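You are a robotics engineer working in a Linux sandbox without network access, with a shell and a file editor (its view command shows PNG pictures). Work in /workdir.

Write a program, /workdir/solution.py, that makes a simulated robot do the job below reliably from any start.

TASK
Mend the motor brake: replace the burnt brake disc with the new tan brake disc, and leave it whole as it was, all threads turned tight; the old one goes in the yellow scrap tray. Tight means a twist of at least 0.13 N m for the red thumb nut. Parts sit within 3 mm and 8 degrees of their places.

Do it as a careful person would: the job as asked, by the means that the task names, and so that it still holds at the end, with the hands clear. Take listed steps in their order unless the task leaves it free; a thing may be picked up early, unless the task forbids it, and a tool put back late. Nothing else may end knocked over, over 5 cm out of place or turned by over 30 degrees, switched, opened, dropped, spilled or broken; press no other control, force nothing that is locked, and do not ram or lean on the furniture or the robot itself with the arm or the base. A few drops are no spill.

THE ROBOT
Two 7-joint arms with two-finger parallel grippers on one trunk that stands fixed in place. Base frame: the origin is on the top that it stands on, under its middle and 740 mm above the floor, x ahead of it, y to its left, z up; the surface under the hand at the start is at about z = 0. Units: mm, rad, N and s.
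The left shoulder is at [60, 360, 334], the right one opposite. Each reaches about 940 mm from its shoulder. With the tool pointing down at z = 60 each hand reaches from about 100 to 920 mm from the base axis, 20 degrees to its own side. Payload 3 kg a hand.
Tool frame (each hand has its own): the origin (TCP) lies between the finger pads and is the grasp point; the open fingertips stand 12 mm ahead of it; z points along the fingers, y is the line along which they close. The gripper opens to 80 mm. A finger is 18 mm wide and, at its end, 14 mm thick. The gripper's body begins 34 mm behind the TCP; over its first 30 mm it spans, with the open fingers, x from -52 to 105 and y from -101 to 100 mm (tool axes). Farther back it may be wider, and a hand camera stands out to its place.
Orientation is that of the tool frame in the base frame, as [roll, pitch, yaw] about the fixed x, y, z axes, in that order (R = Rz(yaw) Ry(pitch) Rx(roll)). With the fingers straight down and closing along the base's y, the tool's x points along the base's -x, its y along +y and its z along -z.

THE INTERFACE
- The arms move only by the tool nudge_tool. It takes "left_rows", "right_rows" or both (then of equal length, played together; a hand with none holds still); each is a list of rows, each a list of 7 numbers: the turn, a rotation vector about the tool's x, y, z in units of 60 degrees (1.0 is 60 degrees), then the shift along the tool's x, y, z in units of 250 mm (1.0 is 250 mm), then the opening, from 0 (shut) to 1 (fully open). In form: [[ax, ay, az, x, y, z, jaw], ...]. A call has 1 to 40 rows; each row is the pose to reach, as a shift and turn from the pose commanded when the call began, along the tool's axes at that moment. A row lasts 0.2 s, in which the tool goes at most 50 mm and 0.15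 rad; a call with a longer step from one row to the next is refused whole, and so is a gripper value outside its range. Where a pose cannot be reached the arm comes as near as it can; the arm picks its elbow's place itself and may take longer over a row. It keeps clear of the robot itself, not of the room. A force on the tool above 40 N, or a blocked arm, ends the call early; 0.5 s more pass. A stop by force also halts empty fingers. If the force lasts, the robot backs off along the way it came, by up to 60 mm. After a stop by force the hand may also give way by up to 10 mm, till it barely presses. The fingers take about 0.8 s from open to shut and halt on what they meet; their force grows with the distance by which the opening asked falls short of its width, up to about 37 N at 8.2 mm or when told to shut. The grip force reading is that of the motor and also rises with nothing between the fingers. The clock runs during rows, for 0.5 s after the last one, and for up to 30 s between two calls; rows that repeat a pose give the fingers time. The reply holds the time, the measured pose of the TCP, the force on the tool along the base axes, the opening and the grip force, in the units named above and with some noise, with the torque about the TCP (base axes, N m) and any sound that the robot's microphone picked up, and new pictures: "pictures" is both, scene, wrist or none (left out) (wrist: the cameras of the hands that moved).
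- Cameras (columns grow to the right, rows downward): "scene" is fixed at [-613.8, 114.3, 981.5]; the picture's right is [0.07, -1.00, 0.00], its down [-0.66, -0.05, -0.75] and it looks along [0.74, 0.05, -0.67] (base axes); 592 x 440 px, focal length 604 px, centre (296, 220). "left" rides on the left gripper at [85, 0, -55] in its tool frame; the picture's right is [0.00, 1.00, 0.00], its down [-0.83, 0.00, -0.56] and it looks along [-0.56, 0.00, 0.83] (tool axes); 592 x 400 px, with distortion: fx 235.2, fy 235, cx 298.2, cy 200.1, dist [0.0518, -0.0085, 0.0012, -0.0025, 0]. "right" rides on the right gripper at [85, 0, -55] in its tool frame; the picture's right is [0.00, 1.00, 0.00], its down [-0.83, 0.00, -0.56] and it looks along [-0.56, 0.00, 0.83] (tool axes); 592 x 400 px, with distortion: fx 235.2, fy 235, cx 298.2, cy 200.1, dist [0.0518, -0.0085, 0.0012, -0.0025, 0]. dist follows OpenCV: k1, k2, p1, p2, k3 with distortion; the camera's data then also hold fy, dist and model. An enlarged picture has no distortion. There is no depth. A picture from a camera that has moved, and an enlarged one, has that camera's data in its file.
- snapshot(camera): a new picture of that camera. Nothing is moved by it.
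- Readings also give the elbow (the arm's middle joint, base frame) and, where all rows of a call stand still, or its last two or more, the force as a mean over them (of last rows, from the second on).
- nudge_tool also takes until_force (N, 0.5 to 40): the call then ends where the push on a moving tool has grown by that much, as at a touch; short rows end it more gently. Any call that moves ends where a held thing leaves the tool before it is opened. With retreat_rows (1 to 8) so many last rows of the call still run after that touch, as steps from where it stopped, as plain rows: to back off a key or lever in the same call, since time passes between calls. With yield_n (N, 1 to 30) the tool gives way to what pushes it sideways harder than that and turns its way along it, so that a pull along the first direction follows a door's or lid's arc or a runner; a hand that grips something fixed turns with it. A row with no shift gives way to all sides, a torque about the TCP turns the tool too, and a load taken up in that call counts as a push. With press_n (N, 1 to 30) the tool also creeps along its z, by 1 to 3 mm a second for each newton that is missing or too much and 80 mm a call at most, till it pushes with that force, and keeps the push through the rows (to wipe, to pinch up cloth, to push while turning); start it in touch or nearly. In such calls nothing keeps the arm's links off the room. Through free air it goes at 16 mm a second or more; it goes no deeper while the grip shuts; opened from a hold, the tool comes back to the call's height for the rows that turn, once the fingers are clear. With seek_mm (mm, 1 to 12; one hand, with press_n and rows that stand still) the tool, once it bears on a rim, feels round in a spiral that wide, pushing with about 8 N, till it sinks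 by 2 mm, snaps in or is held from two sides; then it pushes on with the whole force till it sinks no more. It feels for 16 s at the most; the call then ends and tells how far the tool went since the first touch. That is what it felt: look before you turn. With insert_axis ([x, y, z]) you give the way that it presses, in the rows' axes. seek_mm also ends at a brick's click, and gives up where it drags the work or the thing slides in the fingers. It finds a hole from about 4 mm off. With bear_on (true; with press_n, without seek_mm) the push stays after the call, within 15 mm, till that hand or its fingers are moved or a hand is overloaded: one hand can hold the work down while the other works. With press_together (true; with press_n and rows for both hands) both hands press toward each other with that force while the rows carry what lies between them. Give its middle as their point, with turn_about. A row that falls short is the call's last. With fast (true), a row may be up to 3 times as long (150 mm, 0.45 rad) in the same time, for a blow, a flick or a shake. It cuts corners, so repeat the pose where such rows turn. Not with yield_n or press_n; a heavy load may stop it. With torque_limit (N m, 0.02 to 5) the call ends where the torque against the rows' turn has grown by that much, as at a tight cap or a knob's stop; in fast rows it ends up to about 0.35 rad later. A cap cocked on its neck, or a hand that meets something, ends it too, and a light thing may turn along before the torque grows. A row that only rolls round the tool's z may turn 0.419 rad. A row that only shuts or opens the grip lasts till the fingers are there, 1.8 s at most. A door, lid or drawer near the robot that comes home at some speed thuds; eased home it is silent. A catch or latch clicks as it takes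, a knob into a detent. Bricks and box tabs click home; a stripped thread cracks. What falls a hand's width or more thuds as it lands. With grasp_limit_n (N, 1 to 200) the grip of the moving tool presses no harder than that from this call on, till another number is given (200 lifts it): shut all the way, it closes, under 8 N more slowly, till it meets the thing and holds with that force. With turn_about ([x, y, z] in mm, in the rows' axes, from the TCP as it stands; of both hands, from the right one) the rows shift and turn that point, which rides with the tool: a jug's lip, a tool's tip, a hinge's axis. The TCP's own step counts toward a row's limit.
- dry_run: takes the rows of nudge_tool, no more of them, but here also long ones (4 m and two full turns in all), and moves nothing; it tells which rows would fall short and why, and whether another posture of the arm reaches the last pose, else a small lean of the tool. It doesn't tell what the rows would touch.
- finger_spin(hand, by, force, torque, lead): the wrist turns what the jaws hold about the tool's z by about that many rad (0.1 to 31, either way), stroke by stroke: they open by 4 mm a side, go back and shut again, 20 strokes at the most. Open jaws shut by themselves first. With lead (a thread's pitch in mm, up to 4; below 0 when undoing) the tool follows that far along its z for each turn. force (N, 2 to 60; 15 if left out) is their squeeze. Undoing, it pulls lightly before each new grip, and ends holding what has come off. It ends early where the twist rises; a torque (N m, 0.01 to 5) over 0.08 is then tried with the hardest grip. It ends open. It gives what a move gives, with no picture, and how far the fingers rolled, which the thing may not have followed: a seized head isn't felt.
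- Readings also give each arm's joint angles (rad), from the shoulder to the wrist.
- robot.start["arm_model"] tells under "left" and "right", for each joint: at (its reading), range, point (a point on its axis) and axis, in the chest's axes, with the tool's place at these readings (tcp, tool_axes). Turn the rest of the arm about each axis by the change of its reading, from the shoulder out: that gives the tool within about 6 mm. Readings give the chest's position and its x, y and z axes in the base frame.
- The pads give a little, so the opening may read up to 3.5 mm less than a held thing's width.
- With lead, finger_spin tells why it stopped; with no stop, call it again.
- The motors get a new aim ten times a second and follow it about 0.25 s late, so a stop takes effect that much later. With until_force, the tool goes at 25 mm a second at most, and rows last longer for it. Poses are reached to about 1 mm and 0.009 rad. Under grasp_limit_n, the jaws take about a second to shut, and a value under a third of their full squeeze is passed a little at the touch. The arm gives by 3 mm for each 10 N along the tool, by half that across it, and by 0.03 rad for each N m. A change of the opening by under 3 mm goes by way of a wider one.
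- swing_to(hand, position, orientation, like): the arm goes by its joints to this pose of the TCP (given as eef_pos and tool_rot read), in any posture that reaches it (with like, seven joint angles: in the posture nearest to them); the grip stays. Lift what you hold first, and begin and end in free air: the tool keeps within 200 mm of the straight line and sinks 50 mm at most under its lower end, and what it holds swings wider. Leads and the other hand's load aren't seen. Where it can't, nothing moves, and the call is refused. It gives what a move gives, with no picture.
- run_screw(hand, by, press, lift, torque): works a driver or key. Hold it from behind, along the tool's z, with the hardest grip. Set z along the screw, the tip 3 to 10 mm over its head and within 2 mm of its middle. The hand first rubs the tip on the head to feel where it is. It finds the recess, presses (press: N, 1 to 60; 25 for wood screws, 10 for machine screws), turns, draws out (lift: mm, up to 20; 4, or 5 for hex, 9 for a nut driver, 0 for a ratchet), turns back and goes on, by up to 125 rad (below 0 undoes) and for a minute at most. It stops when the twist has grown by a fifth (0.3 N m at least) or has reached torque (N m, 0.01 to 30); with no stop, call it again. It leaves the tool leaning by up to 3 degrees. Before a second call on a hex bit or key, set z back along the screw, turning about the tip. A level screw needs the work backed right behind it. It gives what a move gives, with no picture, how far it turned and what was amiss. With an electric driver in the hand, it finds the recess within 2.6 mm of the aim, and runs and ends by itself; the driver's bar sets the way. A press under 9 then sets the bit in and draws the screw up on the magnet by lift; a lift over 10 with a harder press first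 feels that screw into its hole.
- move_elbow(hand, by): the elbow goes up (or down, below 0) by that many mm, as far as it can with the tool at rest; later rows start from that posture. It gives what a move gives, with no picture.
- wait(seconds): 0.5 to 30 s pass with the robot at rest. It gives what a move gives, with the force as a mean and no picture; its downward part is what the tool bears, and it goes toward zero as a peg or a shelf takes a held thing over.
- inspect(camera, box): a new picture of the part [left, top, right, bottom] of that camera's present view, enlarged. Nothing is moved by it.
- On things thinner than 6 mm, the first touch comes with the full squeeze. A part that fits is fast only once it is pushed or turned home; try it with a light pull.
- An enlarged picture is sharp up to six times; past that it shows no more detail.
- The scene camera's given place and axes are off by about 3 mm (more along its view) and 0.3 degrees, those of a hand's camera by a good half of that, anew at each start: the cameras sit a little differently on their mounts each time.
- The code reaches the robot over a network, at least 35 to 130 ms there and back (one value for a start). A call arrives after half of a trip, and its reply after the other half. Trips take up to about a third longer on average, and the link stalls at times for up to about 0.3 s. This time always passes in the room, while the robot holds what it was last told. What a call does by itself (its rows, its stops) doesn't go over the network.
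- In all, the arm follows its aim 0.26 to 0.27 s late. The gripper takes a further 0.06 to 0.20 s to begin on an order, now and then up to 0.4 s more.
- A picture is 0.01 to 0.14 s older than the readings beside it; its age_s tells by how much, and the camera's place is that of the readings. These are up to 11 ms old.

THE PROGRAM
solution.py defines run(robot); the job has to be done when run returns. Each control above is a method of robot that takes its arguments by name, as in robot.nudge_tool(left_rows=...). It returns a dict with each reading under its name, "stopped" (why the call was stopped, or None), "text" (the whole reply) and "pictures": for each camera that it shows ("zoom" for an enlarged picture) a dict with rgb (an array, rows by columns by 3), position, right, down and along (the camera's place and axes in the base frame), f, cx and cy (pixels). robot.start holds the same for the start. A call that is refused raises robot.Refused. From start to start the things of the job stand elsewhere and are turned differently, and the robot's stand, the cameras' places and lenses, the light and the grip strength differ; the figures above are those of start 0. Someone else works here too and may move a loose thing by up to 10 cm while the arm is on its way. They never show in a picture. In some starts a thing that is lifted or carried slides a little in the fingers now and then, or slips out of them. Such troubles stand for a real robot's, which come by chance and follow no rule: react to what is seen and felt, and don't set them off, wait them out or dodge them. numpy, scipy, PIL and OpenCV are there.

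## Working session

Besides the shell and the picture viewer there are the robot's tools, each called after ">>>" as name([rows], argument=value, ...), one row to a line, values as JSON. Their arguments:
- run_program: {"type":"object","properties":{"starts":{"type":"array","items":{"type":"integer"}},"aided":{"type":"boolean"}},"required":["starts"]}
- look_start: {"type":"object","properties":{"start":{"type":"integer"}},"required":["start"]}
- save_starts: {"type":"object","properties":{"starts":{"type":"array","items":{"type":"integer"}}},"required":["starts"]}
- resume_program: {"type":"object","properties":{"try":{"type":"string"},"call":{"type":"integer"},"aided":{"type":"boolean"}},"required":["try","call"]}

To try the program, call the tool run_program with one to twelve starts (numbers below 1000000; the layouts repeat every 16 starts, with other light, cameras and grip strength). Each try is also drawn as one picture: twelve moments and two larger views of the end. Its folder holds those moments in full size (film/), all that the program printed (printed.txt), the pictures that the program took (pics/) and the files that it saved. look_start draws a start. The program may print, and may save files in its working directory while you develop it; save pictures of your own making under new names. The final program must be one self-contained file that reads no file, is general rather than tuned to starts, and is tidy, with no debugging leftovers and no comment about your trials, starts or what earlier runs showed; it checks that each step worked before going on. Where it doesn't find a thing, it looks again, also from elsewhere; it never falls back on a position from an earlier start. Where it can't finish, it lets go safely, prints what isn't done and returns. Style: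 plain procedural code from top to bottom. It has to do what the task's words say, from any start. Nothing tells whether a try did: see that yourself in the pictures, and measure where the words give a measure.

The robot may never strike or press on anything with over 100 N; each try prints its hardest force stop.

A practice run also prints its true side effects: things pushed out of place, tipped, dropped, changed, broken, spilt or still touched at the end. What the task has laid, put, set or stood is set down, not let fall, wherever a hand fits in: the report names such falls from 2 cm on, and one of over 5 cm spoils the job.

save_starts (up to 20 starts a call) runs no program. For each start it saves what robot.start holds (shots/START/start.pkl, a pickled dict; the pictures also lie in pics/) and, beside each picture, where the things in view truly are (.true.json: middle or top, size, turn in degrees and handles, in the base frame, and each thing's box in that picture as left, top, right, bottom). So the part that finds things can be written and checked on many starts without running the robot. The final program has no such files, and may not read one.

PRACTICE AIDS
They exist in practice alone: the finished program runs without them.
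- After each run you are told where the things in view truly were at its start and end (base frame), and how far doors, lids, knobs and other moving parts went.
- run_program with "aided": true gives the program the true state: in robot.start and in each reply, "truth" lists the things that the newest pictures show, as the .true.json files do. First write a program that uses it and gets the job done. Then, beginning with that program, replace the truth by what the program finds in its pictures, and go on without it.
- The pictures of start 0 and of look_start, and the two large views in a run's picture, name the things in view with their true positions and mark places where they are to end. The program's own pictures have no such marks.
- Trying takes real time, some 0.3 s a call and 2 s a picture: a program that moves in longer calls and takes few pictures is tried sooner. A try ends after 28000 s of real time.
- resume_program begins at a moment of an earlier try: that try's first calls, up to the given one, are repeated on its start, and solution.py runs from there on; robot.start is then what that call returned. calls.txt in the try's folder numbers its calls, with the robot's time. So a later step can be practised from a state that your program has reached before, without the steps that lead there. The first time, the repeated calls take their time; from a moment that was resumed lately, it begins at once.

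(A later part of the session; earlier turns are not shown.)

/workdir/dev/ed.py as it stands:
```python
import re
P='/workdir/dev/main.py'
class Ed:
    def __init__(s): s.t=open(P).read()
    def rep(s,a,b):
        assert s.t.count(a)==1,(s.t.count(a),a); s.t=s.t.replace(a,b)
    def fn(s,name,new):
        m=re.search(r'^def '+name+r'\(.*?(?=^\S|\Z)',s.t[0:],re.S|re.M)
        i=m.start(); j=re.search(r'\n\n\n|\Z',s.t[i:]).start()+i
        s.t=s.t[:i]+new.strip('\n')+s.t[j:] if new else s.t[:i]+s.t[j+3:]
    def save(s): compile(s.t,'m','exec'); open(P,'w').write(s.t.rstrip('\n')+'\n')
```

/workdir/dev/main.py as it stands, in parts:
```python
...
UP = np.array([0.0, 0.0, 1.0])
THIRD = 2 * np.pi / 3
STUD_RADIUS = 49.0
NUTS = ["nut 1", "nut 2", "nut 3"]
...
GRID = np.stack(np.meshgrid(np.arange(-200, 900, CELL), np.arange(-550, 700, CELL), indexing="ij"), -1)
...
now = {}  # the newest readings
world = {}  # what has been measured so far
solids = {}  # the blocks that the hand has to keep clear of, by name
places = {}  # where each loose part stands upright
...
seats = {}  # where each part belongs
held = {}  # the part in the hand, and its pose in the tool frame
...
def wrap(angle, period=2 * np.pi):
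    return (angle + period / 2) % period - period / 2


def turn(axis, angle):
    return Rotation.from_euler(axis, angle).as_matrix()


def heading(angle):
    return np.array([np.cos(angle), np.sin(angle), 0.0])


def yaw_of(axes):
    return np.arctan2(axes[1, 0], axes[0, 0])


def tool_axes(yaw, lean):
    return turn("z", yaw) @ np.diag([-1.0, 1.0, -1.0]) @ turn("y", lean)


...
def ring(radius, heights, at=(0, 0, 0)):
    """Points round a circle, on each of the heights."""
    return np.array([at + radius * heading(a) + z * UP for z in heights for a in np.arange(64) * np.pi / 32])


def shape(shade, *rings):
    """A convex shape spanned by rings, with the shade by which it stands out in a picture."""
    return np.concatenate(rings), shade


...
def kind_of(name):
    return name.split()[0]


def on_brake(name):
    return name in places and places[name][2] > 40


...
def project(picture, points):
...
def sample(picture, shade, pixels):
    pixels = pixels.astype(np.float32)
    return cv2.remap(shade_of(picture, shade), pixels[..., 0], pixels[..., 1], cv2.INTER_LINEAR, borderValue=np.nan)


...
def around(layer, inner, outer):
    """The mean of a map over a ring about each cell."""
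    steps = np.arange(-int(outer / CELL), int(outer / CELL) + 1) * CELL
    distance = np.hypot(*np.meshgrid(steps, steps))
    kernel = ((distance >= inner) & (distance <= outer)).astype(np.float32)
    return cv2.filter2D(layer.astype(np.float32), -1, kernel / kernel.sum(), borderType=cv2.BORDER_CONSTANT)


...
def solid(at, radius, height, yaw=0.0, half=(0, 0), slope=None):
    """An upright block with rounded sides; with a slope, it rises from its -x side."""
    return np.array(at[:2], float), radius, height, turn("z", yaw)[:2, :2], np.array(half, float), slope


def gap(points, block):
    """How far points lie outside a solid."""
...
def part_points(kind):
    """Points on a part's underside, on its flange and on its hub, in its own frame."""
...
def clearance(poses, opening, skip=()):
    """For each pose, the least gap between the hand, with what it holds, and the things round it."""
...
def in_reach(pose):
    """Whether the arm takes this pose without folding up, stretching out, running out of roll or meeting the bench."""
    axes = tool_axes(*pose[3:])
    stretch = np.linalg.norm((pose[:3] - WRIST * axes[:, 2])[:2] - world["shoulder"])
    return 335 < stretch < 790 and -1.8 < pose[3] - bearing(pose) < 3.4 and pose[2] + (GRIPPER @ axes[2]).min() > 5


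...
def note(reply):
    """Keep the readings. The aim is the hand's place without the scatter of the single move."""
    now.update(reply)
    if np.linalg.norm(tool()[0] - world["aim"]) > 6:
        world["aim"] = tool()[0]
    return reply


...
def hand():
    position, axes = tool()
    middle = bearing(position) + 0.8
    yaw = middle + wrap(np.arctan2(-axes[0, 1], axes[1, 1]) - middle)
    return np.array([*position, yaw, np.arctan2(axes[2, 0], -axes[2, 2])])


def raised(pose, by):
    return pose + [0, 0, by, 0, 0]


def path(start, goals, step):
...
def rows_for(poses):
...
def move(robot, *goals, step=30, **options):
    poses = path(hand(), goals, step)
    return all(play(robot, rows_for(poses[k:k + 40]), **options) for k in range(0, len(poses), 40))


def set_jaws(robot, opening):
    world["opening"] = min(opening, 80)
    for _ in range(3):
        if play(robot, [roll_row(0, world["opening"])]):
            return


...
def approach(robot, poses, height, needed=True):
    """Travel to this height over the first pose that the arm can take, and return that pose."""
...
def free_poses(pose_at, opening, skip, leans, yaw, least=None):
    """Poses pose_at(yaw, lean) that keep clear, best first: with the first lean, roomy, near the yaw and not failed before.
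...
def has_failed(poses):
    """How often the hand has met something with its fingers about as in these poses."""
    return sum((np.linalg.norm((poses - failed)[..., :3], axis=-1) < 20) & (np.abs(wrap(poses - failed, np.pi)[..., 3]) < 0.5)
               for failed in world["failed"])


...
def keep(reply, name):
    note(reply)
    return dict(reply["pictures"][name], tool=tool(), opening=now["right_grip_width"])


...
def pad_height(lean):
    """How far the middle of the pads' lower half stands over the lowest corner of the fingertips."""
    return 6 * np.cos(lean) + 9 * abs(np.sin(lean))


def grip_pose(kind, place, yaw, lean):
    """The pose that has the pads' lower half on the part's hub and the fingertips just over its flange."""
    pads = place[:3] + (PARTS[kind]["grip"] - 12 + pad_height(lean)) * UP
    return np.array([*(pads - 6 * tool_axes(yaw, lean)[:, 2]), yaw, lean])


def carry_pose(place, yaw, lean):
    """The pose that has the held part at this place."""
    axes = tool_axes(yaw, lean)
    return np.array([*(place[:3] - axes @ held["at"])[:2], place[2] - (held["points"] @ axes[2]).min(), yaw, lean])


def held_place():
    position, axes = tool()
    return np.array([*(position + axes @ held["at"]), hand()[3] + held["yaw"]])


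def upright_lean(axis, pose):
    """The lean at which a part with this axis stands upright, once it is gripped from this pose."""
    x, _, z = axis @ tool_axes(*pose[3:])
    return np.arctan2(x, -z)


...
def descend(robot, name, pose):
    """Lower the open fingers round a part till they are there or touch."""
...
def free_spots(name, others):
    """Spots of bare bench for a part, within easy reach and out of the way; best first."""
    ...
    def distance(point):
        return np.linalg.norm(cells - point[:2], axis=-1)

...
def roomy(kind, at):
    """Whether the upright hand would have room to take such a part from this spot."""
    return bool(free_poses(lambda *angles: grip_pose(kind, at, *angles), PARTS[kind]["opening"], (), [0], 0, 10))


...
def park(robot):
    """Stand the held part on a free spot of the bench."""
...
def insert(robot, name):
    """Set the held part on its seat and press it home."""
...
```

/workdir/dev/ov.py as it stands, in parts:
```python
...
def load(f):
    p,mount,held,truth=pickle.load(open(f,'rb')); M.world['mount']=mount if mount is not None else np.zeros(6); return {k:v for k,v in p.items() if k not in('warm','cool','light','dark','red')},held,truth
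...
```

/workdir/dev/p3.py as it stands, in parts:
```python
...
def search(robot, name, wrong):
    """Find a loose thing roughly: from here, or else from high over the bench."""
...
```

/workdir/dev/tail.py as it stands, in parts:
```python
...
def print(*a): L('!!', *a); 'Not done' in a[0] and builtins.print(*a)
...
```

```bash
cd /workdir; sed -n '266,270p;335,339p' runs/034_start45/calls.txt | cut -c1-400; awk '$1>=332 && $1<=400' runs/034_start45/log.txt | grep -v " dry " | cut -c1-200; awk '$1>=331 && $1<=420' runs/034_start35/log.txt | cut -c1-220 | head -20
```

```text
266 494.6 s nudge_tool
267 494.7 s inspect
268 497.1 s nudge_tool
269 498.1 s nudge_tool
270 500.3 s nudge_tool
335 551.8 s nudge_tool
336 551.9 s inspect
337 555.4 s nudge_tool
338 556.4 s nudge_tool
339 557.1 s nudge_tool
 334 549.1 elbow [187.4, -190.7, 584.0] -> [138.6, -189.2, 600.5] tcp [ 0.1 -0.7 0.3]
 335 551.8 approach (([ 95.38, 210.17, 21.52, 1.85, -0.06]), 'q', ([ 0.9, 0.6, 0.6, 2.1, -0.6, 0.5, 0. ]), '')
 336 551.8 fit_outline [ 95.38 210.61 0. ] [0. 0. 4.61] 1.0
 336 551.8 square_turn 4.5155005
 337 555.4 !! fit the new disc: the hand met something over the disc
 350 571.4 elbow [267.4, -188.3, 520.8] -> [266.1, -189.8, 521.2] tcp [ 0.4 0. -0.3]
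 352 573.0 elbow [267.3, -189.6, 518.6] -> [256.4, -190.1, 529.5] tcp [ 0. -0.6 0.6]
 352 574.0 approach (([ 43.13, 188.77, 182.05, 3.54, 0.4 ]), 'q', ([ 0.4, 0.9, 1.4, 2.2, -1.4, 1.3, -1. ]), '')
 357 576.4 elbow [307.2, -239.9, 508.1] -> [117.5, -224.0, 622.7] tcp [ 0.1 -0.1 0.3]
 361 584.6 approach (([145.66, 204.16, 183.89, 3.01, -0.2 ]), 'q', ([ 0.6, 0.4, 0.8, 2.1, -0.1, 0.8, -1.6]), '')
 367 591.8 approach (([ 68.28, 167.77, 183.89, 1.01, -0.2 ]), 'q', ([ 0.6, 0.2, 0.9, 2.4, -0.5, 0.5, 1. ]), '')
 368 591.8 EXAM disc [ 95. 211. 10.] 25 3 -> (([ 95.2, 210.6, 9.7]), 0) true [([96.0, 211.0, 10.0], 0)] 3s
 368 591.8 square_turn 4.4934587
 392 602.1 elbow [164.9, -210.4, 604.3] -> [103.7, -210.0, 623.5] tcp [-0.5 -0.4 0.5]
 394 606.4 approach (([ 95.67, 210.12, 21.99, 2.38, -0.12]), 'q', ([ 0.9, 0.5, 0.6, 2.2, -0.4, 0.5, -0.6]), '')
 395 606.4 fit_outline [ 95.38 210.21 0. ] [0. 0. 4.49] 1.0
 395 606.4 square_turn 3.8524976
 397 611.3 grasp ('disc', ([ 2.12, -0. , 21.6 ]), (-0.12), 25.0, 48.0, [-0.7, -0.4, -0.1])
 331 602.0 > 16 {'until_force': 3} stopped in row 9 touch was asked; the commanded pose now lie [305.1, 376.7, 21.1] F [-0.7, 0.0, -0.1] T 0.03 [] w 25.1
 331 604.3 lower (True_, (-0.3227476014140187))
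 335 607.5 dry row 9, 10, 11, 12, 13, 14, 15, 16, 17, 18, 19, 20, 21, 22, 23, 24, 25, 26, 27, 28, 29, 30, 
 336 607.5 dry row 23, 24 (row 23: the arm would meet the other arm; short by 73.0 mm and 0.0 rad; no clea
 337 607.5 dry row 8, 9, 10, 11, 12, 13, 14, 15, 16, 17, 18, 19, 20, 21, 22, 23, 24, 25, 26, 27, 28, 29, 3
 338 607.5 dry row 2, 22, 23, 24 (row 2: the arm would meet the other arm; short by 45.0 mm and 0.0 rad; n
 341 610.5 elbow [292.5, -135.7, 376.1] -> [212.0, -97.4, 451.9] tcp [-0.3 0. -0.5]
 341 612.8 approach (([356.27, 354.98, 182.05, -0.39, 0.4 ]), 'q', ([1. , 0.9, 0.1, 1. , 0.3, 1.2, 1.4]), '')
 343 612.8 dry row 6, 7, 8, 9, 10, 11 (row 6: the arm is stretched; short by 1.0 mm and 0.122 rad; another
 354 628.8 approach (([350.79, 357.25, 183.89, 2.75, -0.2 ]), 'q', ([ 1. , 0.9, 0.3, 1.1, -0. , 1.2, -1.6]), '')
 356 628.8 dry row 13, 14, 15, 16, 17, 18, 19 (row 13: the arm would meet the other arm; short by 2.0 mm a
 357 628.8 dry row 28, 29, 30, 31, 32 (row 28: the arm would meet the other arm; short by 4.0 mm and 0.0 r
 358 628.8 dry row 13, 14, 15, 16, 17, 18 (row 13: the arm would meet the other arm; short by 4.0 mm and 0
 359 628.8 dry row 28, 29, 30, 31 (row 28: the arm would meet the other arm; short by 35.0 mm and 0.0 rad;
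 360 628.8 dry row 14, 15, 16, 17, 18, 19, 20 (row 14: the arm would meet the other arm; short by 6.0 mm a
 361 628.8 dry row 29, 30, 31, 32, 33 (row 29: the arm would meet the other arm; short by 12.0 mm and 0.0 
 362 628.8 dry row 14, 15, 16, 17, 18 (row 14: the arm would meet the other arm; short by 5.0 mm and 0.122
 363 628.8 dry row 28, 29, 30, 31 (row 28: the arm would meet the other arm; short by 23.0 mm and 0.0 rad;
 364 628.8 dry row 13, 14, 15, 16, 17, 18, 19, 20 (row 13: the arm would meet the other arm; short by 4.0 
 365 628.8 dry row 29, 30, 31, 32, 33 (row 29: the arm would meet the other arm; short by 18.0 mm and 0.0 
```

```bash
cd /workdir; awk '$1>=331 && $1<=710' runs/034_start35/log.txt | grep -v " dry " | cut -c1-200 | head -40; awk '$1>=354 && $1<=470' runs/034_start35/log.txt | grep " dry " | awk 'NR%12==0' | sed -E 's/row [0-9, ]+\(/(/' | cut -c1-150
```

```text
 331 602.0 > 16 {'until_force': 3} stopped in row 9 touch was asked; the commanded pose now lie [305.1, 376.7, 21.1] F [-0.7, 0.0, -0.1] T 0.03 [] w 25.1
 331 604.3 lower (True_, (-0.3227476014140187))
 341 610.5 elbow [292.5, -135.7, 376.1] -> [212.0, -97.4, 451.9] tcp [-0.3 0. -0.5]
 341 612.8 approach (([356.27, 354.98, 182.05, -0.39, 0.4 ]), 'q', ([1. , 0.9, 0.1, 1. , 0.3, 1.2, 1.4]), '')
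 354 628.8 approach (([350.79, 357.25, 183.89, 2.75, -0.2 ]), 'q', ([ 1. , 0.9, 0.3, 1.1, -0. , 1.2, -1.6]), '')
 373 635.1 approach (([284.54, 329.86, 183.89, 1.18, -0.2 ]), 'q', ([ 1.3, 0.6, -0.1, 1.6, 0. , 0.7, 0. ]), '')
 374 635.1 EXAM burnt [304. 377. 10.] 25 3 -> (([304. , 376.6, 9.4]), 1) true [([305.0, 377.0, 10.0], 0)] 5s
 397 650.1 approach (([305.4 , 376.29, 22.8 , -0.15, 0.24]), 'q', ([ 0.8, 1.3, 0.9, 0.9, -0.7, 1.2, 1.5]), '')
 398 650.1 fit_outline [303.99 376.5 0. ] [0. 0. 0.] 0.0
 405 654.0 approach (([357.98, 359.43, 182.05, -0.31, 0.4 ]), 'q', ([ 0.7, 1.2, 0.9, 0.9, -0.5, 1.3, 1.6]), '')
 410 656.4 elbow [312.8, -218.4, 487.2] -> [213.9, -170.1, 551.3] tcp [0.1 0.1 0.5]
 419 671.9 approach (([350.81, 357.07, 183.89, 2.75, -0.2 ]), 'q', ([ 0.8, 1. , 0.5, 1. , -0.2, 1.2, -1.5]), '')
 438 678.2 approach (([284.56, 329.68, 183.89, 1.18, -0.2 ]), 'q', ([ 1.1, 0.6, 0.2, 1.6, -0.2, 0.7, 0.1]), '')
 439 678.2 EXAM burnt [304. 376. 10.] 25 3 -> None true [] 3s
 474 699.8 approach (None, 'q', ([ 1.4, 0.9, -0.2, 1.1, -2.8, -0.6, -0.2]), '')
 514 699.8 approach (None, 'q', ([ 1.4, 0.9, -0.2, 1.1, -2.8, -0.6, -0.2]), '')
 554 699.8 approach (None, 'q', ([ 1.4, 0.9, -0.2, 1.1, -2.8, -0.6, -0.2]), '')
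 565 724.9 approach (([213.95, 172.28, 292.78, 1.72, 0.4 ]), 'q', ([ 1.2, 0.3, 0.1, 1.8, -0.2, 1.5, -0.3]), '')
 570 729.3 approach (([280.16, 93.39, 291.03, 2.77, -0.2 ]), 'q', ([ 1. , -0.1, 0. , 2.3, 0.2, 1. , -1.8]), '')
 576 735.7 approach (([177.03, 73.47, 291.03, 0.76, -0.2 ]), 'q', ([ 0.9, -0.4, 0.5, 2.6, 0.1, 0.7, 0.5]), '')
 577 735.7 EXAM burnt [222. 116. 100.] 66 3 -> None true [] 3s
 581 742.6 approach (([327.24, -91.95, 426.61, 0.8 , 0.6 ]), 'q', ([ 0.7, -0.2, 0.1, 2. , 0. , 1.9, -0. ]), '')
 584 745.4 approach (([409.9 , 105.19, 406.61, 0.7 , 0.6 ]), 'q', ([0.8, 0.6, 0.2, 1.1, 0.1, 2.1, 0.2]), '')
 587 747.5 approach (([264.17, 116.44, 426.61, 1.2 , 0.6 ]), 'q', ([ 0.9, 0.3, 0.3, 1.4, -0.1, 2.1, 0. ]), '')
 590 749.4 approach (([193.56, 173.15, 406.61, 1.35, 0.6 ]), 'q', ([ 1.1, 0.4, 0.3, 1.3, -0.1, 2.1, 0.1]), '')
 625 769.0 approach (None, 'q', ([ 1.4, 0.9, -0.2, 1.1, -2.8, -0.6, -0.2]), '')
 665 769.0 approach (None, 'q', ([ 1.4, 0.9, -0.2, 1.1, -2.8, -0.6, -0.2]), '')
 705 769.0 approach (None, 'q', ([ 1.4, 0.9, -0.2, 1.1, -2.8, -0.6, -0.2]), '')
 705 769.0 !! put the burnt disc in the tray: the burnt disc is nowhere to be seen
 367 628.8 dry (row 27: the arm would meet the other arm; short by 13.0 mm and 0.0 rad;
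 385 640.5 dry (row 27: the arm would meet the other arm; short by 31.0 mm 
 403 651.3 dry (row 23: the arm would meet the other arm; short by 74.0 mm and 0.0 rad; no clea
 431 671.9 dry (row 14: the arm would meet the other arm; short by 5.0 mm and 0.14 rad;
 450 682.5 dry (row 11: the arm wou
```

```bash
cd /workdir; ls runs/034_start35/pic_03[4-9]* runs/034_start35/pic_04* | xargs -n1 basename | tr '\n' ' '; python3 dev/ov.py 3 runs/034_start35/pic_0342.pkl runs/034_start35/pic_0355.pkl runs/034_start35/pic_0374.pkl runs/034_start35/pic_0398.pkl runs/034_start45/pic_0259.pkl $(ls runs/034_start35/pic_026*.pkl | head -1); python3 - <<'E'
import sys; sys.path.insert(0,'/workdir/dev')
from ov import *
import glob
for f in ['runs/034_start35/pic_0398.pkl','runs/034_start35/pic_0374.pkl','runs/034_start45/pic_0259.pkl']:
    p,h,t=load(f); c=[x for x in t if 'burnt' in x['name']][0]['centre']
    for r,z in((20,8),(36,0)):
        pts=M.ring(r,[c[2]-10+z],np.array([*c[:2],0.]))
        px=M.project(p,pts)[None]
        print(f[-20:],r,[ (s,round(float(np.nanmedian(M.sample(p,s,px))),3)) for s in('warm','light')], np.median([p['rgb'][int(np.clip(y,0,399)),int(np.clip(x,0,591))] for x,y in px[0]],axis=0))
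E
```

```text
pic_0342.pkl pic_0355.pkl pic_0374.pkl pic_0398.pkl pic_0406.pkl pic_0420.pkl pic_0439.pkl pic_0440.pkl start35/pic_0398.pkl 20 [('warm', 0.038), ('light', 1.86)] [67. 60. 60.]
start35/pic_0398.pkl 36 [('warm', -0.156), ('light', 2.01)] [86.  87.5 93. ]
start35/pic_0374.pkl 20 [('warm', 0.037), ('light', 1.918)] [85.  78.  77.5]
start35/pic_0374.pkl 36 [('warm', -0.136), ('light', 2.04)] [113. 128. 154.]
start45/pic_0259.pkl 20 [('warm', 0.092), ('light', 1.82)] [64.  53.  50.5]
start45/pic_0259.pkl 36 [('warm', 0.478), ('light', 2.031)] [185. 140.  56.]
```

View /workdir/pics/m.png

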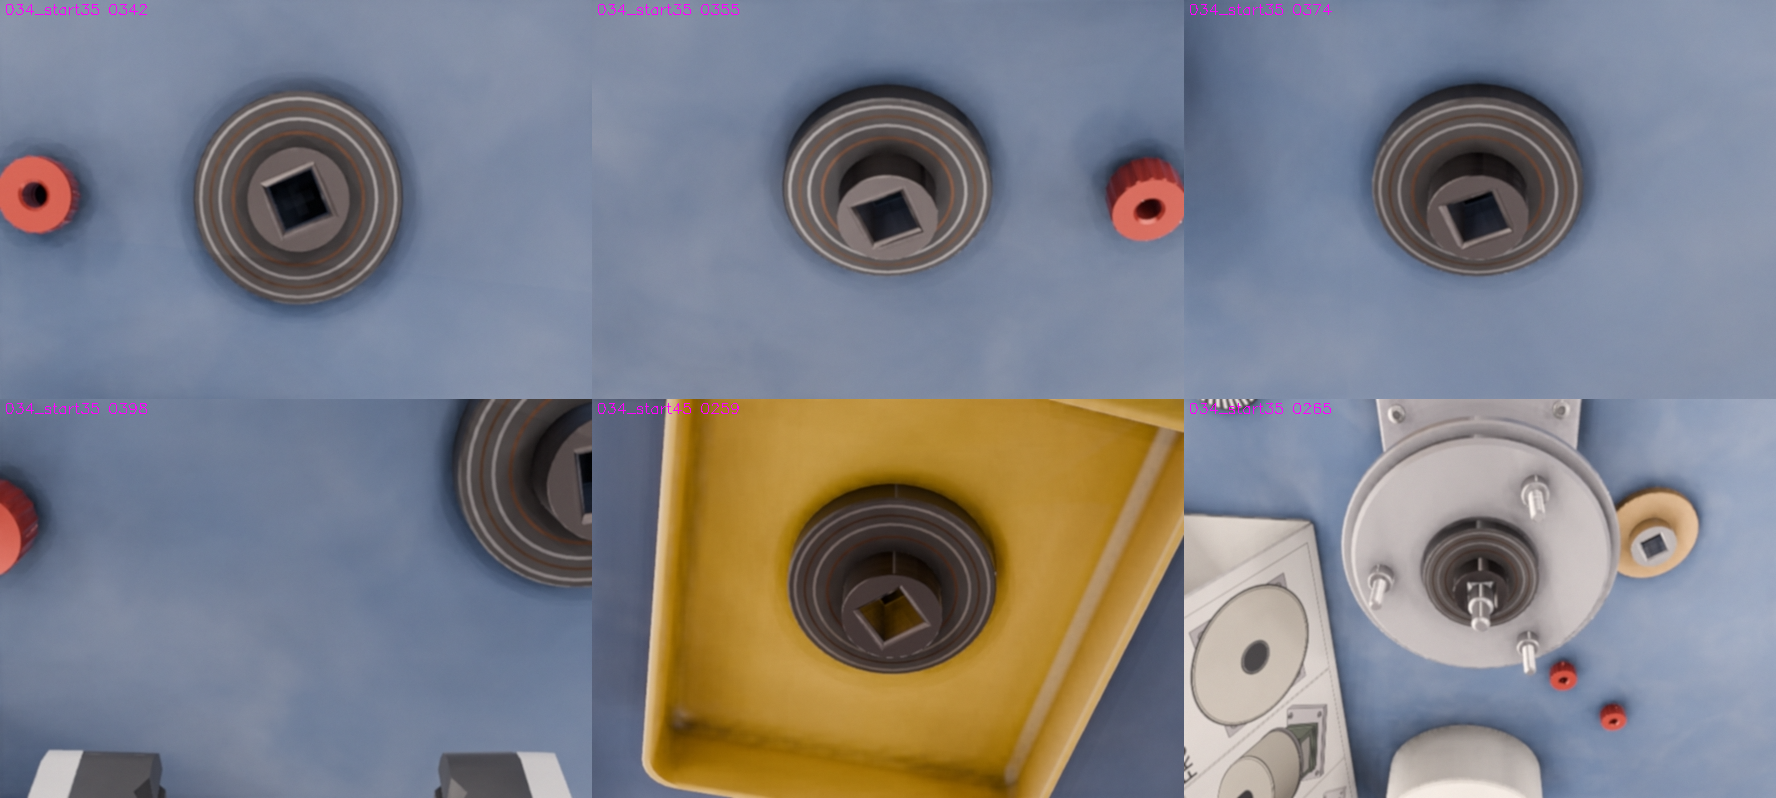

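```bash
cd /workdir; python3 - <<'E'
import glob,re,collections
n=0;c=collections.Counter()
for f in sorted(glob.glob('runs/03[2-4]*/log.txt')):
    last=None
    for l in open(f):
        m=re.search(r"approach \((.*), 'q', \(\[(.*?)\]\)",l)
        if m:
            q=[float(x) for x in m.group(2).split(',')]; n+=1
            if (q[5]<0.05 or abs(q[4])>1.6) and q!=last: print(f[5:-8],l[:12],m.group(1)[:50],q)
            last=q
print(n)
E
```

```text
032_start0  442 751.7 a ([ 373.85, -126.64, 24.14, -0.17, -0.42]) [1.8, 0.6, -1.2, 2.8, -0.9, -0.2, 1.8]
033_start33  365 522.7 a ([401.74, -47.12, 22.7 , 0.73, -0.37]) [0.6, 0.4, 0.3, 2.7, 0.5, -0.3, -0.4]
033_start33  372 531.8 a ([401.24, -47.06, 23.63, 0.83, -0.42]) [0.4, 0.3, 0.4, 2.7, 0.3, -0.3, -0.4]
033_start33  377 537.7 a ([402.08, -38. , 23.2 , 0.83, -0.43]) [0.4, 0.4, 0.4, 2.7, 0.3, -0.4, -0.4]
033_start33  384 546.5 a ([402.22, -38.9 , 23.63, 0.84, -0.42]) [0.4, 0.3, 0.4, 2.7, 0.3, -0.3, -0.4]
033_start33  389 553.1 a ([401.31, -38.84, 23. , 0.83, -0.42]) [0.4, 0.4, 0.4, 2.7, 0.3, -0.4, -0.4]
033_start33  398 566.4 a ([401.05, -39.37, 23.63, 0.84, -0.42]) [0.4, 0.3, 0.4, 2.7, 0.3, -0.3, -0.4]
033_start33  439 615.6 a ([375.09, -82.66, 21.9 , 0.63, -0.18]) [0.4, 0.3, 0.2, 2.6, -1.1, 0.0, 1.0]
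033_start33  451 630.5 a ([375.37, -82.45, 22.7 , 0.62, -0.17]) [0.3, 0.3, 0.2, 2.6, -1.0, 0.0, 0.9]
033_start33  477 665.8 a ([374.63, -82.99, 22.3 , 0.63, -0.18]) [0.4, 0.3, 0.1, 2.6, -1.0, 0.0, 0.9]
033_start33  489 681.1 a ([374.66, -82.96, 22.5 , 0.63, -0.18]) [0.4, 0.3, 0.2, 2.6, -1.0, 0.0, 0.9]
033_start33  501 695.8 a ([375.17, -82.6 , 23.7 , 0.62, -0.18]) [0.4, 0.3, 0.2, 2.6, -1.0, 0.0, 0.9]
033_start33  515 715.2 a ([375.33, -82.49, 22. , 0.62, -0.19]) [0.4, 0.3, 0.2, 2.6, -1.0, 0.0, 0.9]
033_start33  527 730.7 a ([375.13, -82.63, 22.3 , 0.62, -0.19]) [0.4, 0.3, 0.2, 2.6, -1.0, 0.0, 0.9]
033_start33  539 745.6 a ([375.17, -82.6 , 21.7 , 0.62, -0.18]) [0.4, 0.3, 0.2, 2.6, -1.0, 0.0, 0.9]
033_start33  553 764.4 a ([375.19, -82.58, 22.9 , 0.62, -0.17]) [0.3, 0.3, 0.2, 2.6, -1.0, 0.0, 0.9]
033_start33  565 779.4 a ([375.31, -82.5 , 22.6 , 0.62, -0.18]) [0.4, 0.3, 0.2, 2.6, -1.0, 0.0, 0.9]
033_start33  577 794.2 a ([376.17, -81.87, 22.6 , 0.62, -0.18]) [0.4, 0.3, 0.2, 2.6, -1.0, 0.0, 0.9]
034_start35  474 699.8 a None [1.4, 0.9, -0.2, 1.1, -2.8, -0.6, -0.2]
034_start35  625 769.0 a None [1.4, 0.9, -0.2, 1.1, -2.8, -0.6, -0.2]
034_start35  880 854.1 a None [1.4, 0.9, -0.2, 1.1, -2.8, -0.6, -0.2]
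034_start48  292 440.1 a ([285.07, 63.59, 16.43, 1.78, -0.5 ]) [0.1, 0.5, 0.8, 2.6, -0.3, -0.2, -0.7]
034_start48  315 471.6 a ([282.76, 63.82, 16.59, 0.99, -0.5 ]) [-1.5, -0.5, 2.5, 2.6, -0.5, -0.5, 0.7]
034_start53  143 225.1 a ([269.52, -46.07, 15.09, 1.42, -0.2 ]) [0.3, 0.2, 0.6, 2.9, -0.4, -0.0, -0.2]
034_start58  239 450.8 a ([101.9 , 59.2 , 15.64, 1.2 , -0.3 ]) [2.0, 0.3, -0.6, 2.7, -0.7, -0.2, 0.9]
2134
```

```bash
cd /workdir; awk '$1>=285 && $1<=320' runs/034_start48/log.txt | cut -c1-220 | grep -v " dry "; for f in runs/03[12]*/log.txt runs/02[89]*/log.txt runs/030*/log.txt; do grep -H -E "LANDED (plate|disc|wheel|burnt|cover)" $f | grep -E ", (1[0-9][0-9]|[5-9][0-9])\)" | cut -c1-160; done
```

```text
 285 426.0 EXAM nut [284. 65. 7.] 25 3 -> (([284.5, 66.4, 6.8]), 179) true [([321.0, 44.0, 7.0], 0), ([285.0, 67.0, 7.0], 180)] 4s
 290 435.1 elbow [246.2, -270.6, 593.6] -> [245.1, -268.7, 588.5] tcp [-0.2 -0.2 -0.4]
 292 436.9 elbow [268.6, -278.7, 567.5] -> [267.2, -280.9, 573.6] tcp [0. 0.1 0.1]
 292 440.1 approach (([285.07, 63.59, 16.43, 1.78, -0.5 ]), 'q', ([ 0.1, 0.5, 0.8, 2.6, -0.3, -0.2, -0.7]), '')
 293 440.1 > 15 {'until_force': 4} stopped in row 15 touch was asked; the commanded pose now li [285.4, 62.6, 23.8] F [-0.3, -0.1, 0.4] T 0.0 [] w 32.0
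 293 443.7 !! take off nut 2: the hand met something over the nut 2
 300 451.5 elbow [0.6, -140.3, 570.0] -> [100.7, -180.5, 604.7] tcp [0.2 0.1 0. ]
 300 453.3 approach (([281.15, 122.87, 184.37, 1.63, 0.4 ]), 'q', ([-1.7, -0.3, 2.8, 2. , -0.1, 1.2, -0.4]), '')
 305 457.6 approach (([323.09, 42.3 , 187.78, 2.59, -0.2 ]), 'q', ([-1.4, -0.1, 2.4, 2.4, 0.4, 0.7, -1.9]), '')
 311 464.2 approach (([246.17, 41.34, 187.78, 0.58, -0.2 ]), 'q', ([-1.3, 0.1, 2.4, 2.7, -0.5, 0.4, 0.9]), '')
 312 464.2 EXAM nut [284. 66. 21.] 25 3 -> (([284.3, 66.2, 6.9]), 179) true [([321.0, 44.0, 7.0], 0), ([285.0, 67.0, 7.0], 180)] 5s
 315 471.6 approach (([282.76, 63.82, 16.59, 0.99, -0.5 ]), 'q', ([-1.5, -0.5, 2.5, 2.6, -0.5, -0.5, 0.7]), '')
 317 476.6 grasp ('nut 2', ([-1.02, -0. , 4.52]), (2.66), 18.6, 43.5, [-0.3, -1.0, -0.2])
runs/031_start0/log.txt: 30 35.0 LANDED cover [([543.0, 584.0, 68.0], 99.0, 90)]
runs/031_start10/log.txt: 26 30.4 LANDED cover [([346.0, 219.0, 40.0], -22.0, 180)]
runs/031_start5/log.txt: 29 33.2 LANDED cover [([415.0, 54.0, 40.0], -109.0, 180)]
runs/031_start7/log.txt: 25 31.1 LANDED cover [([409.0, 15.0, 40.0], -154.0, 180)]
runs/032_start11/log.txt: 290 531.4 LANDED plate [([256.0, 272.0, 9.0], 163.0, 180)]
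runs/032_start13/log.txt: 734 853.6 LANDED plate [([548.0, 205.0, 9.0], 164.0, 180)]
runs/032_start14/log.txt: 24 30.2 LANDED cover [([442.0, 224.0, 40.0], 2.0, 180)]
runs/032_start2/log.txt: 347 647.0 LANDED plate [([357.0, 245.0, 9.0], 19.0, 180)]
runs/032_start7/log.txt: 274 526.8 LANDED plate [([427.0, 184.0, 9.0], -15.0, 180)]
```

```bash
cd /workdir; cp dev/main.py dev/main_v5.py; cat > /tmp/e.py <<'E'
import sys,re; sys.path.insert(0,'/workdir/dev')
from ed import Ed
e=Ed()
e.rep('"""Mend the motor brake with the right arm and its hand camera.\n','"""Mend the motor brake with the right arm and its hand camera; the left arm helps to turn a fallen part over.\n')
e.rep('''LOOKOUTS = [(300, -120, 520, 0.8), (380, 80, 500, 0.7), (250, 80, 520, 1.2), (185, 135, 500, 1.35)]
''','''LOOKOUTS = [(300, -120, 520, 0.8), (380, 80, 500, 0.7), (250, 80, 520, 1.2), (185, 135, 500, 1.35)]
ASIDE = {"left": np.array([22, 838, 620, 1.65, 0]), "right": np.array([300, -200, 600, 0.6, 0])}
MEETING = np.array([480, -30, 430])  # where the right hand holds a part out to the left one
''')
e.rep('''held = {}  # the part in the hand, and its pose in the tool frame''','''held = {}  # the part in the hand at work, and its pose in the tool frame''')
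# parts
i=e.t.index('# radius and flange'); j=e.t.index('PARTS["burnt"]')
e.t=e.t[:i]+'''# radius and flange: the size of its lower step; width and height: of its hub; seat: its underside when
# fitted; entry: its underside where it meets the fit; grip: the TCP over its underside; opening: of
# the jaws round it; period: its symmetry, if its turn matters; probe: the opening with which its
# height is felt, and the level that the fingertips meet; outline: its rim, then what shows on its top;
# underside: what shows on its underside; wall: how far out and how deep it is pinched from below.
PARTS = {
    "cover": dict(
        radius=68, flange=59, width=34, height=79, seat=72, entry=78, grip=72, opening=60, period=None,
        probe=(0, 79), wall=(66, 12), underside=[shape("light", ring(67.5, (0,)))],
        outline=[shape("warm", ring(67.5, (0, 59))), shape("dark", ring(16.8, (61, 78.3)))]),
    "wheel": dict(
        radius=24, flange=2, width=21, height=17, seat=108, entry=121, grip=15.5, opening=36, period=None,
        probe=(0, 17),
        outline=[shape("dark", ring(23.85, (0.5, 2.3))), shape("light", ring(10.85, (2.3, 16.9)))]),
    "nut": dict(
        radius=10, flange=14, width=19, height=14, seat=91, entry=104, grip=14.5, opening=27, period=None,
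        probe=(6, 14), underside=[shape("light", ring(6.8, (0.3,)))],
        outline=[shape("red", ring(9.75, (3.6, 13.6)), ring(6.8, (0.3,)))]),
    "plate": dict(
        radius=58, flange=5, width=46, height=17, seat=86, entry=104, grip=19, opening=56, period=THIRD,
        probe=(56, 5), wall=(23, 1),
        outline=[shape("warm", *[ring(9, (2.5, 4.8), stud) for stud in STUDS])]),
    "disc": dict(
        radius=28, flange=8, width=25, height=19, seat=78, entry=121, grip=21, opening=38, period=np.pi / 2,
        probe=(38, 8),
        outline=[shape("warm", ring(27.95, (0, 7.6))), shape("cool", ring(13, (18.6,)))]),
}
'''+e.t[j:]
e.rep('STUD_RADIUS = 49.0\n','STUDS = 49.0 * np.array([[np.cos(k * THIRD), np.sin(k * THIRD), 0] for k in range(3)])\n')
e.rep('''    outline = [(points + at, shade) for kind, at in [("wheel", 108 * UP)] + [("nut", 91 * UP + STUD_RADIUS * heading(k * THIRD)) for k in range(3)]
               for points, shade in PARTS[kind]["outline"]]
''','''    outline = [(points + at + PARTS[kind]["seat"] * UP, shade)
               for kind, at in zip(["wheel"] + 3 * ["nut"], [0, *STUDS]) for points, shade in PARTS[kind]["outline"]]
''')
e.rep('''    for k, name in enumerate(NUTS):
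        seats[name] = np.array([*(centre + STUD_RADIUS * heading(yaw + k * THIRD))[:2], PARTS["nut"]["seat"], 0])''','''    for name, stud in zip(NUTS, STUDS):
        seats[name] = np.array([*(centre + axes @ stud)[:2], PARTS["nut"]["seat"], 0])''')
# vision
e.rep('''        footed = around(world["room"] == 0, 0, 50) if kind == "brake" else 1
        return around(v["other"], 30, 62) ** 4 * knob * footed * np.clip(2.2 * around(v["bench"], 73, 84), 0, 1)''','''        marks = knob * around(world["room"] == 0, 0, 50) if kind == "brake" else 0.8 + 0.2 * knob
        return around(v["other"], 30, 62) ** 4 * marks * np.clip(2.2 * around(v["bench"], 73, 84), 0, 1)''')
e.fn('attitudes','''
def attitudes(kind):
    """The ways in which a part may lie, as axes."""
    tilts = {"cover": (0, 0.2, 0.4, np.pi / 2, 2.8, np.pi), "plate": (0, 0.2, 0.4, 2.8, np.pi)}
    yaws = np.arange(0, THIRD, 0.21) if kind == "plate" else [0]
    return [turn("z", way) @ turn("y", tilt) @ turn("z", yaw - way)
            for tilt in tilts.get(kind, np.linspace(0, np.pi, 11)) for yaw in yaws
            for way in np.linspace(0, 2 * np.pi, 1 + int(13 * np.sin(tilt)), endpoint=False)]
''')
e.rep('''            sunk = max(depth(origin, axes) - 1 - part["radius"] / 40, 0)
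            fits.append((share + 0.1 * len(outline) - 0.25 * sunk + 0.03 * axes[2, 2], origin, axes))''','''            sunk = max(depth(origin, axes) - 1 - part["radius"] / 40, 0)
            afloat = 7 < floor_of(kind, origin, axes) < 40
            fits.append((share + 0.1 * len(outline) - 0.25 * sunk - 0.12 * afloat + 0.03 * axes[2, 2], origin, axes))''')
e.rep('''        return np.max([-origins[..., 2] - (part_points(kind) @ axes[2]).min(), -gap(origins, solid(seats["cover"], 55, 66))]''','''        return np.max([-floor_of(kind, origins, axes), -gap(origins, solid(seats["cover"], 55, 66))]''')
e.rep('''def part_blocks(name):''','''def floor_of(kind, origin, axes):
    """The height of a part's lowest point."""
    return origin[..., 2] + (part_points(kind) @ axes[2]).min()


def part_blocks(name):''')
# sides
e.t=e.t.replace('now["right_grip_width"]','reading("grip_width")').replace('now["right_contact_force"]','reading("contact_force")').replace('now["right_elbow"]','reading("elbow")')
e.rep('''(np.linalg.norm(GRID - world["shoulder"], axis=-1) > 850)''','''(np.linalg.norm(GRID - shoulder(), axis=-1) > 850)''')
e.rep('''def bearing(point):
    return np.arctan2(*(point[:2] - world["shoulder"])[::-1])''','''def shoulder():
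    return world["shoulders"][world["side"]]


def bearing(point):
    return np.arctan2(*(point[:2] - shoulder())[::-1])''')
e.rep('''[:2] - world["shoulder"])
    return 335''','''[:2] - shoulder())
    return 335''')
e.fn('tool','''
def reading(name):
    return now[f"{world['side']}_{name}"]


def for_arm(rows):
    return {f"{world['side']}_rows": rows}


def tool():
    return np.array(reading("eef_pos"), float), Rotation.from_euler("xyz", reading("tool_rot")).as_matrix()


def work_with(side, opening):
    """Go on with this arm, whose jaws were last told this opening."""
    world.update(side=side, opening=opening)
    world["aim"] = tool()[0]
''')
e.rep('robot.nudge_tool(right_rows=rows, **options)','robot.nudge_tool(**for_arm(rows), **options)')
e.rep('''< min(held["width"], PARTS[kind_of(held["name"])]["width"]) - 6:''','''< 0.7 * min(held["width"], PARTS[kind_of(held["name"])]["width"]):''')
e.rep('''def path(start''','''def above(pose, by):
    """The pose from which the hand comes down by this much: plumb, but along its fingers beside the brake's foot."""
    axis = tool_axes(*pose[3:])[:, 2]
    if pose[2] < 50 and np.linalg.norm(pose[:2] - seats["cover"][:2]) < 110:
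        return pose + [*(by * axis / axis[2]), 0, 0]
    return raised(pose, by)


def path(start''')
e.fn('ways_to','''
def ways_to(goal):
    """Ways to a pose, each as low as is safe: straight there, then with the turn made over the brake."""
    start = hand()
    if np.abs(goal - start)[[0, 1]].max() < 8 and np.abs(goal - start)[3:].max() < 0.03:
        yield [goal]
        return
    out = [above(start, 60)] if start[2] < 50 else []
    start = (out or [start])[0]
    routes = [[start, goal]]
    if "cover" in seats:
        hub = seats["cover"][:2]
        yaws = np.clip([start[3], goal[3]], bearing(hub) - 1.75, bearing(hub) + 3.35)
        routes.append([start, np.array([*hub, 0, yaws[0], start[4]]), np.array([*hub, 0, yaws[1], goal[4]]), goal])
    for route in routes:
        for z in np.arange(min(start[2], goal[2], 445), 460, 15):
            way = [np.array([*pose[:2], z, *pose[3:]]) for pose in route]
            way[0][2], way[-1][2] = max(z, start[2]), max(z, goal[2])
            if clearance(path(way[0], way, 20), max(world["opening"], reading("grip_width"))).min() > world["berth"]:
                yield out + way + [goal]
                break
''')
e.fn('travel','''
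def travel(robot, way):
    """Follow a way in short legs, lifting the elbow whenever it has swung out to the side; tell whether it was free."""
    poses = [hand()] + path(hand(), way, 30)
    leg = 10 if np.abs(poses[-1] - poses[0])[3:].max() < 0.6 else 5
    for k in range(1, len(poses), leg):
        free = move(robot, *poses[k:k + leg], step=40, swing=0.145)
        if abs((reading("elbow")[:2] - shoulder()) @ heading(bearing(hand()) + np.pi / 2)[:2]) > 100:
            note(robot.move_elbow(hand=world["side"], by=120))
        if not free:
            misses = np.linalg.norm((poses[k - 1:k + leg] - hand()) * [1, 1, 1, 200, 200], axis=1)
            move(robot, *poses[k - 1:k + misses.argmin()][::-1])
            return False
    return True
''')
e.rep('step=40, swing=0.145','step=40')
e.rep('''        for way in ways_to(raised(pose, height)):
            trial = path(hand(), way + [pose], 40)
            if "every row is in reach" in robot.dry_run(right_rows=rows_for(trial[::-1 - len(trial) // 40][::-1]))["text"]:''','''        for way in ways_to(above(pose, height)):
            trial = path(hand(), way + [pose], 40)
            rows = rows_for(trial[::-1 - len(trial) // 40][::-1])
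            if "every row is in reach" in robot.dry_run(**for_arm(rows))["text"]:''')
e.fn('grasp','''
def grasp(robot, name, origin, axes, askew=False):
    """Shut the jaws on a part and note how it lies in them."""
    set_jaws(robot, 0)
    places.pop(name, None)
    pose, width = hand(), reading("grip_width")
    if width < 1 if askew else abs(width - PARTS[kind_of(name)]["width"]) > 2.5:
        raise RuntimeError(f"the fingers did not close on the {name}")
    at, lean = (origin - pose[:3]) @ tool()[1] * [1, askew, 1], upright_lean(axes[:, 2], pose)
    held.update(name=name, at=at, lean=lean, yaw=yaw_of(axes) - pose[3], width=width, askew=askew,
                points=at + part_points(kind_of(name)) @ tool_axes(0, lean))
''')
e.rep('''    name, opening = held["name"], max(PARTS[kind_of(held["name"])]["opening"], held["width"] + 8)
    (doubts if held["askew"] else places)[name] = held_place()''','''    name, opening = held["name"], release_opening()
    (doubts if held["askew"] else places)[name] = held_place()''')
e.rep('''def release(robot):''','''def release_opening():
    return held["width"] + 10 if held["askew"] else PARTS[kind_of(held["name"])]["opening"]


def release(robot):''')
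e.rep('''    if hand()[2] > pose[2] + 70 or np.any(np.abs(hand() - pose)[[0, 1, 3, 4]] > [8, 8, 0.03, 0.03]):''','''    if np.any(np.abs(hand() - above(pose, 60)) > [8, 8, 10, 0.03, 0.03]):''')
e.fn('take_askew','''
def take_askew(robot, name, origin, axes):
    """Take a part however it lies, by its hub, across its rim or by its wall, leaning so that it can be righted."""
    kind, part, axis = kind_of(name), PARTS[kind_of(name)], axes[:, 2]
    if axis[2] > (-0.3 if "wall" in part else 0.8):
        opening, out, depth = part["opening"] + 4, 0, None
    elif "wall" in part:
        opening, (out, depth) = 31, part["wall"]
    else:
        opening, out, depth = 2 * part["radius"] + 12, 0, part["flange"] / 2

    def pose_at(side, yaw, lean):
        along = depth or part["grip"] - 12 + pad_height(upright_lean(axis, [0, 0, 0, yaw, lean]))
        outward = np.cross(axis, np.cross(heading(yaw + side * np.pi / 2), axis))
        pads = origin + along * axis + out * outward
        pads[2] = max(pads[2], floor_of(kind, origin, axes) + 2 + pad_height(lean))
        return np.array([*(pads - 6 * tool_axes(yaw, lean)[:, 2]), yaw, lean])

    def drawback(pose):
        skew, lean = abs(axis @ tool_axes(*pose[3:])[:, 1]), upright_lean(axis, pose)
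        if out and kind == "plate":
            skew += 2 * abs(wrap(np.arctan2(*(origin - pose[:3])[1::-1]) - yaw_of(axes), THIRD))
        strain = (np.pi - abs(lean)) / 3 if upside_down(name, lean) else max(lean - 0.8, -0.5 - lean, 0)
        return has_failed(pose), int(skew / 0.15), round(strain, 1)

    set_jaws(robot, opening)
    leans = sorted(0.1 * np.arange(-7, 11), key=abs)
    poses = [pose for side in ((-1, 1) if out else (0,))
             for pose in free_poses(lambda *angles: pose_at(side, *angles), opening, (), leans, hand()[3])]
    descend(robot, name, approach(robot, sorted(poses, key=drawback), 60))
    grasp(robot, name, origin, axes, askew=True)
''')
e.rep('''def recover(robot, name):''','''def upside_down(name, lean):
    """Whether a part that would stand upright at this lean has to be turned over from hand to hand."""
    return name not in NUTS and abs(lean) > 2.2


def turn_over(robot):
    """Hold a part out by its underside, and have the left hand take its hub and stand it on the bench."""
    name, part, offered = held["name"], PARTS[kind_of(held["name"])], dict(held)
    approach(robot, [np.array([*MEETING, np.pi / 2, wrap(held["lean"] - np.pi) - np.pi / 2])], 0)
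    origin, axes = held_place()[:3], turn("x", -np.pi / 2)
    near, pose = (np.array([*(origin + (part["grip"] + by) * axes[:, 2]), -np.pi / 2, -np.pi / 2]) for by in (60, 2))
    held.clear()
    work_with("left", part["opening"] + 12)
    try:
        approach(robot, [near], 0)
        move(robot, pose, step=4, until_force=4)
        if np.linalg.norm((hand() - pose)[:3]) > 5:
            raise RuntimeError(f"the left hand met something before the {name}")
        grasp(robot, name, origin, axes, askew=True)
        opening = (offered["width"] + 10) / 80
        offered.clear()
        note(robot.nudge_tool(right_rows=[[0, 0, 0, 0, 0, -0.06 * max(k, 0), opening] for k in range(-4, 8)]))
        stand_aside(robot, "right")
        park(robot)
    finally:
        if offered:
            set_jaws(robot, part["opening"] + 12)
            move(robot, near)
        withdraw(robot)
        stand_aside(robot, "left")
        work_with("right", 0 if offered else reading("grip_width"))
        held.update(offered)


def stand_aside(robot, side):
    x, y, z, yaw, _ = ASIDE[side]
    swivel = {"left": -yaw, "right": yaw}[side]
    note(robot.swing_to(hand=side, position=[x, y, z], orientation=[np.pi, 0, yaw - np.pi],
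                        like=[swivel, -0.1, 0, 1.5, 0, 1.8, 0]))


def recover(robot, name):''')
e.rep('''            take_askew(robot, name, origin, axes)
            park(robot)''','''            take_askew(robot, name, origin, axes)
            (turn_over if upside_down(name, held["lean"]) else park)(robot)''')
e.rep('''reach, brake = distance(world["shoulder"]), distance''','''reach, brake = distance(world["shoulders"]["right"]), distance''')
e.rep('''(distance(world["left shoulder"]), 220, 300)''','''(distance(world["shoulders"]["left"]), 220, 300)''')
e.fn('parking_poses','''
def parking_poses(name):
    """Poses that stand the held part on the bench, leaving room for the plate while that is to come.

    A part that cannot be righted with one grip goes where the hand can lean the other way for the next.
    """
    kind, others = kind_of(name), dict(places)
    if on_brake("plate"):
        others.update(next(({"plate": at} for at in free_spots("plate", others) if roomy("plate", at)), {}))
    lean = np.clip(held["lean"], -0.5, 0.8)
    plans = [([lean], abs(held["lean"] - lean) > 0.6)]
    if held["askew"]:
        plans.append((np.linspace(lean, 0, 9), False))
    for leans, regrip in plans:
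        for at in free_spots(name, others):
            if roomy(kind, at):
                poses = free_poses(lambda *angles: carry_pose(at, *angles), release_opening(), (), leans, hand()[3], 10)
                if regrip:
                    again = [grip_pose(kind, at, pose[3], 0.3 - lean) for pose in poses]
                    poses = [pose for pose, grip in zip(poses, again) if in_reach(grip) and clearance([grip], 40) > 20]
                yield from [pose for pose in poses if pose[3] - bearing(at) < 2.4][:1]
''')
e.fn('make_room','''
def make_room(robot):
    """Lift both hands and stand the left arm aside."""
    note(robot.nudge_tool(left_rows=[[0, 0, 0, 0, 0, -0.16 * k, 1] for k in (1, 2, 3)],
                          right_rows=[[0, 0, 0, 0, 0, -0.12 * k, 1] for k in (1, 2, 3)]))
    stand_aside(robot, "left")
''')
e.fn('withdraw','''
def withdraw(robot):
    """Set down what is still held, let go and lift the hand clear."""
    if held:
        move(robot, raised(hand(), -hand()[2]), step=3, until_force=4)
        release(robot)
    if world["opening"] == 0:
        set_jaws(robot, reading("grip_width") + 10)
    clear = above(hand(), 60)
    if hand()[2] < 260:
        move(robot, clear, raised(clear, 260 - clear[2]))
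''')
e.fn('begin','''
def begin(robot):
    world.update(side="right", aim=np.zeros(3), mount=np.zeros(6), opening=80, berth=14, occupied=[], failed=[])
    world["lens"] = keep(robot.start, "right")
    left, right = (np.add(robot.start["arm_model"][side]["point"][0], now["chest position"])[:2] for side in ASIDE)
    world["shoulders"] = dict(left=left, right=right)
    solids["robot"] = [solid((0, 0), 45, 100), solid((0, 0), 70, 1), solid(left, 85, 400), solid(left, 100, 10),
                       solid(right, 100, 10)]
    solids["leaflet"] = []
''')
e.save()
E
python3 /tmp/e.py; grep -n '"shoulder"\|left shoulder\|right_' dev/main.py
```

```text
820:def upright_lean(axis, pose):
833:    at, lean = (origin - pose[:3]) @ tool()[1] * [1, askew, 1], upright_lean(axes[:, 2], pose)
873:        along = depth or part["grip"] - 12 + pad_height(upright_lean(axis, [0, 0, 0, yaw, lean]))
880:        skew, lean = abs(axis @ tool_axes(*pose[3:])[:, 1]), upright_lean(axis, pose)
915:        note(robot.nudge_tool(right_rows=[[0, 0, 0, 0, 0, -0.06 * max(k, 0), opening] for k in range(-4, 8)]))
1220:                          right_rows=[[0, 0, 0, 0, 0, -0.12 * k, 1] for k in (1, 2, 3)]))
```

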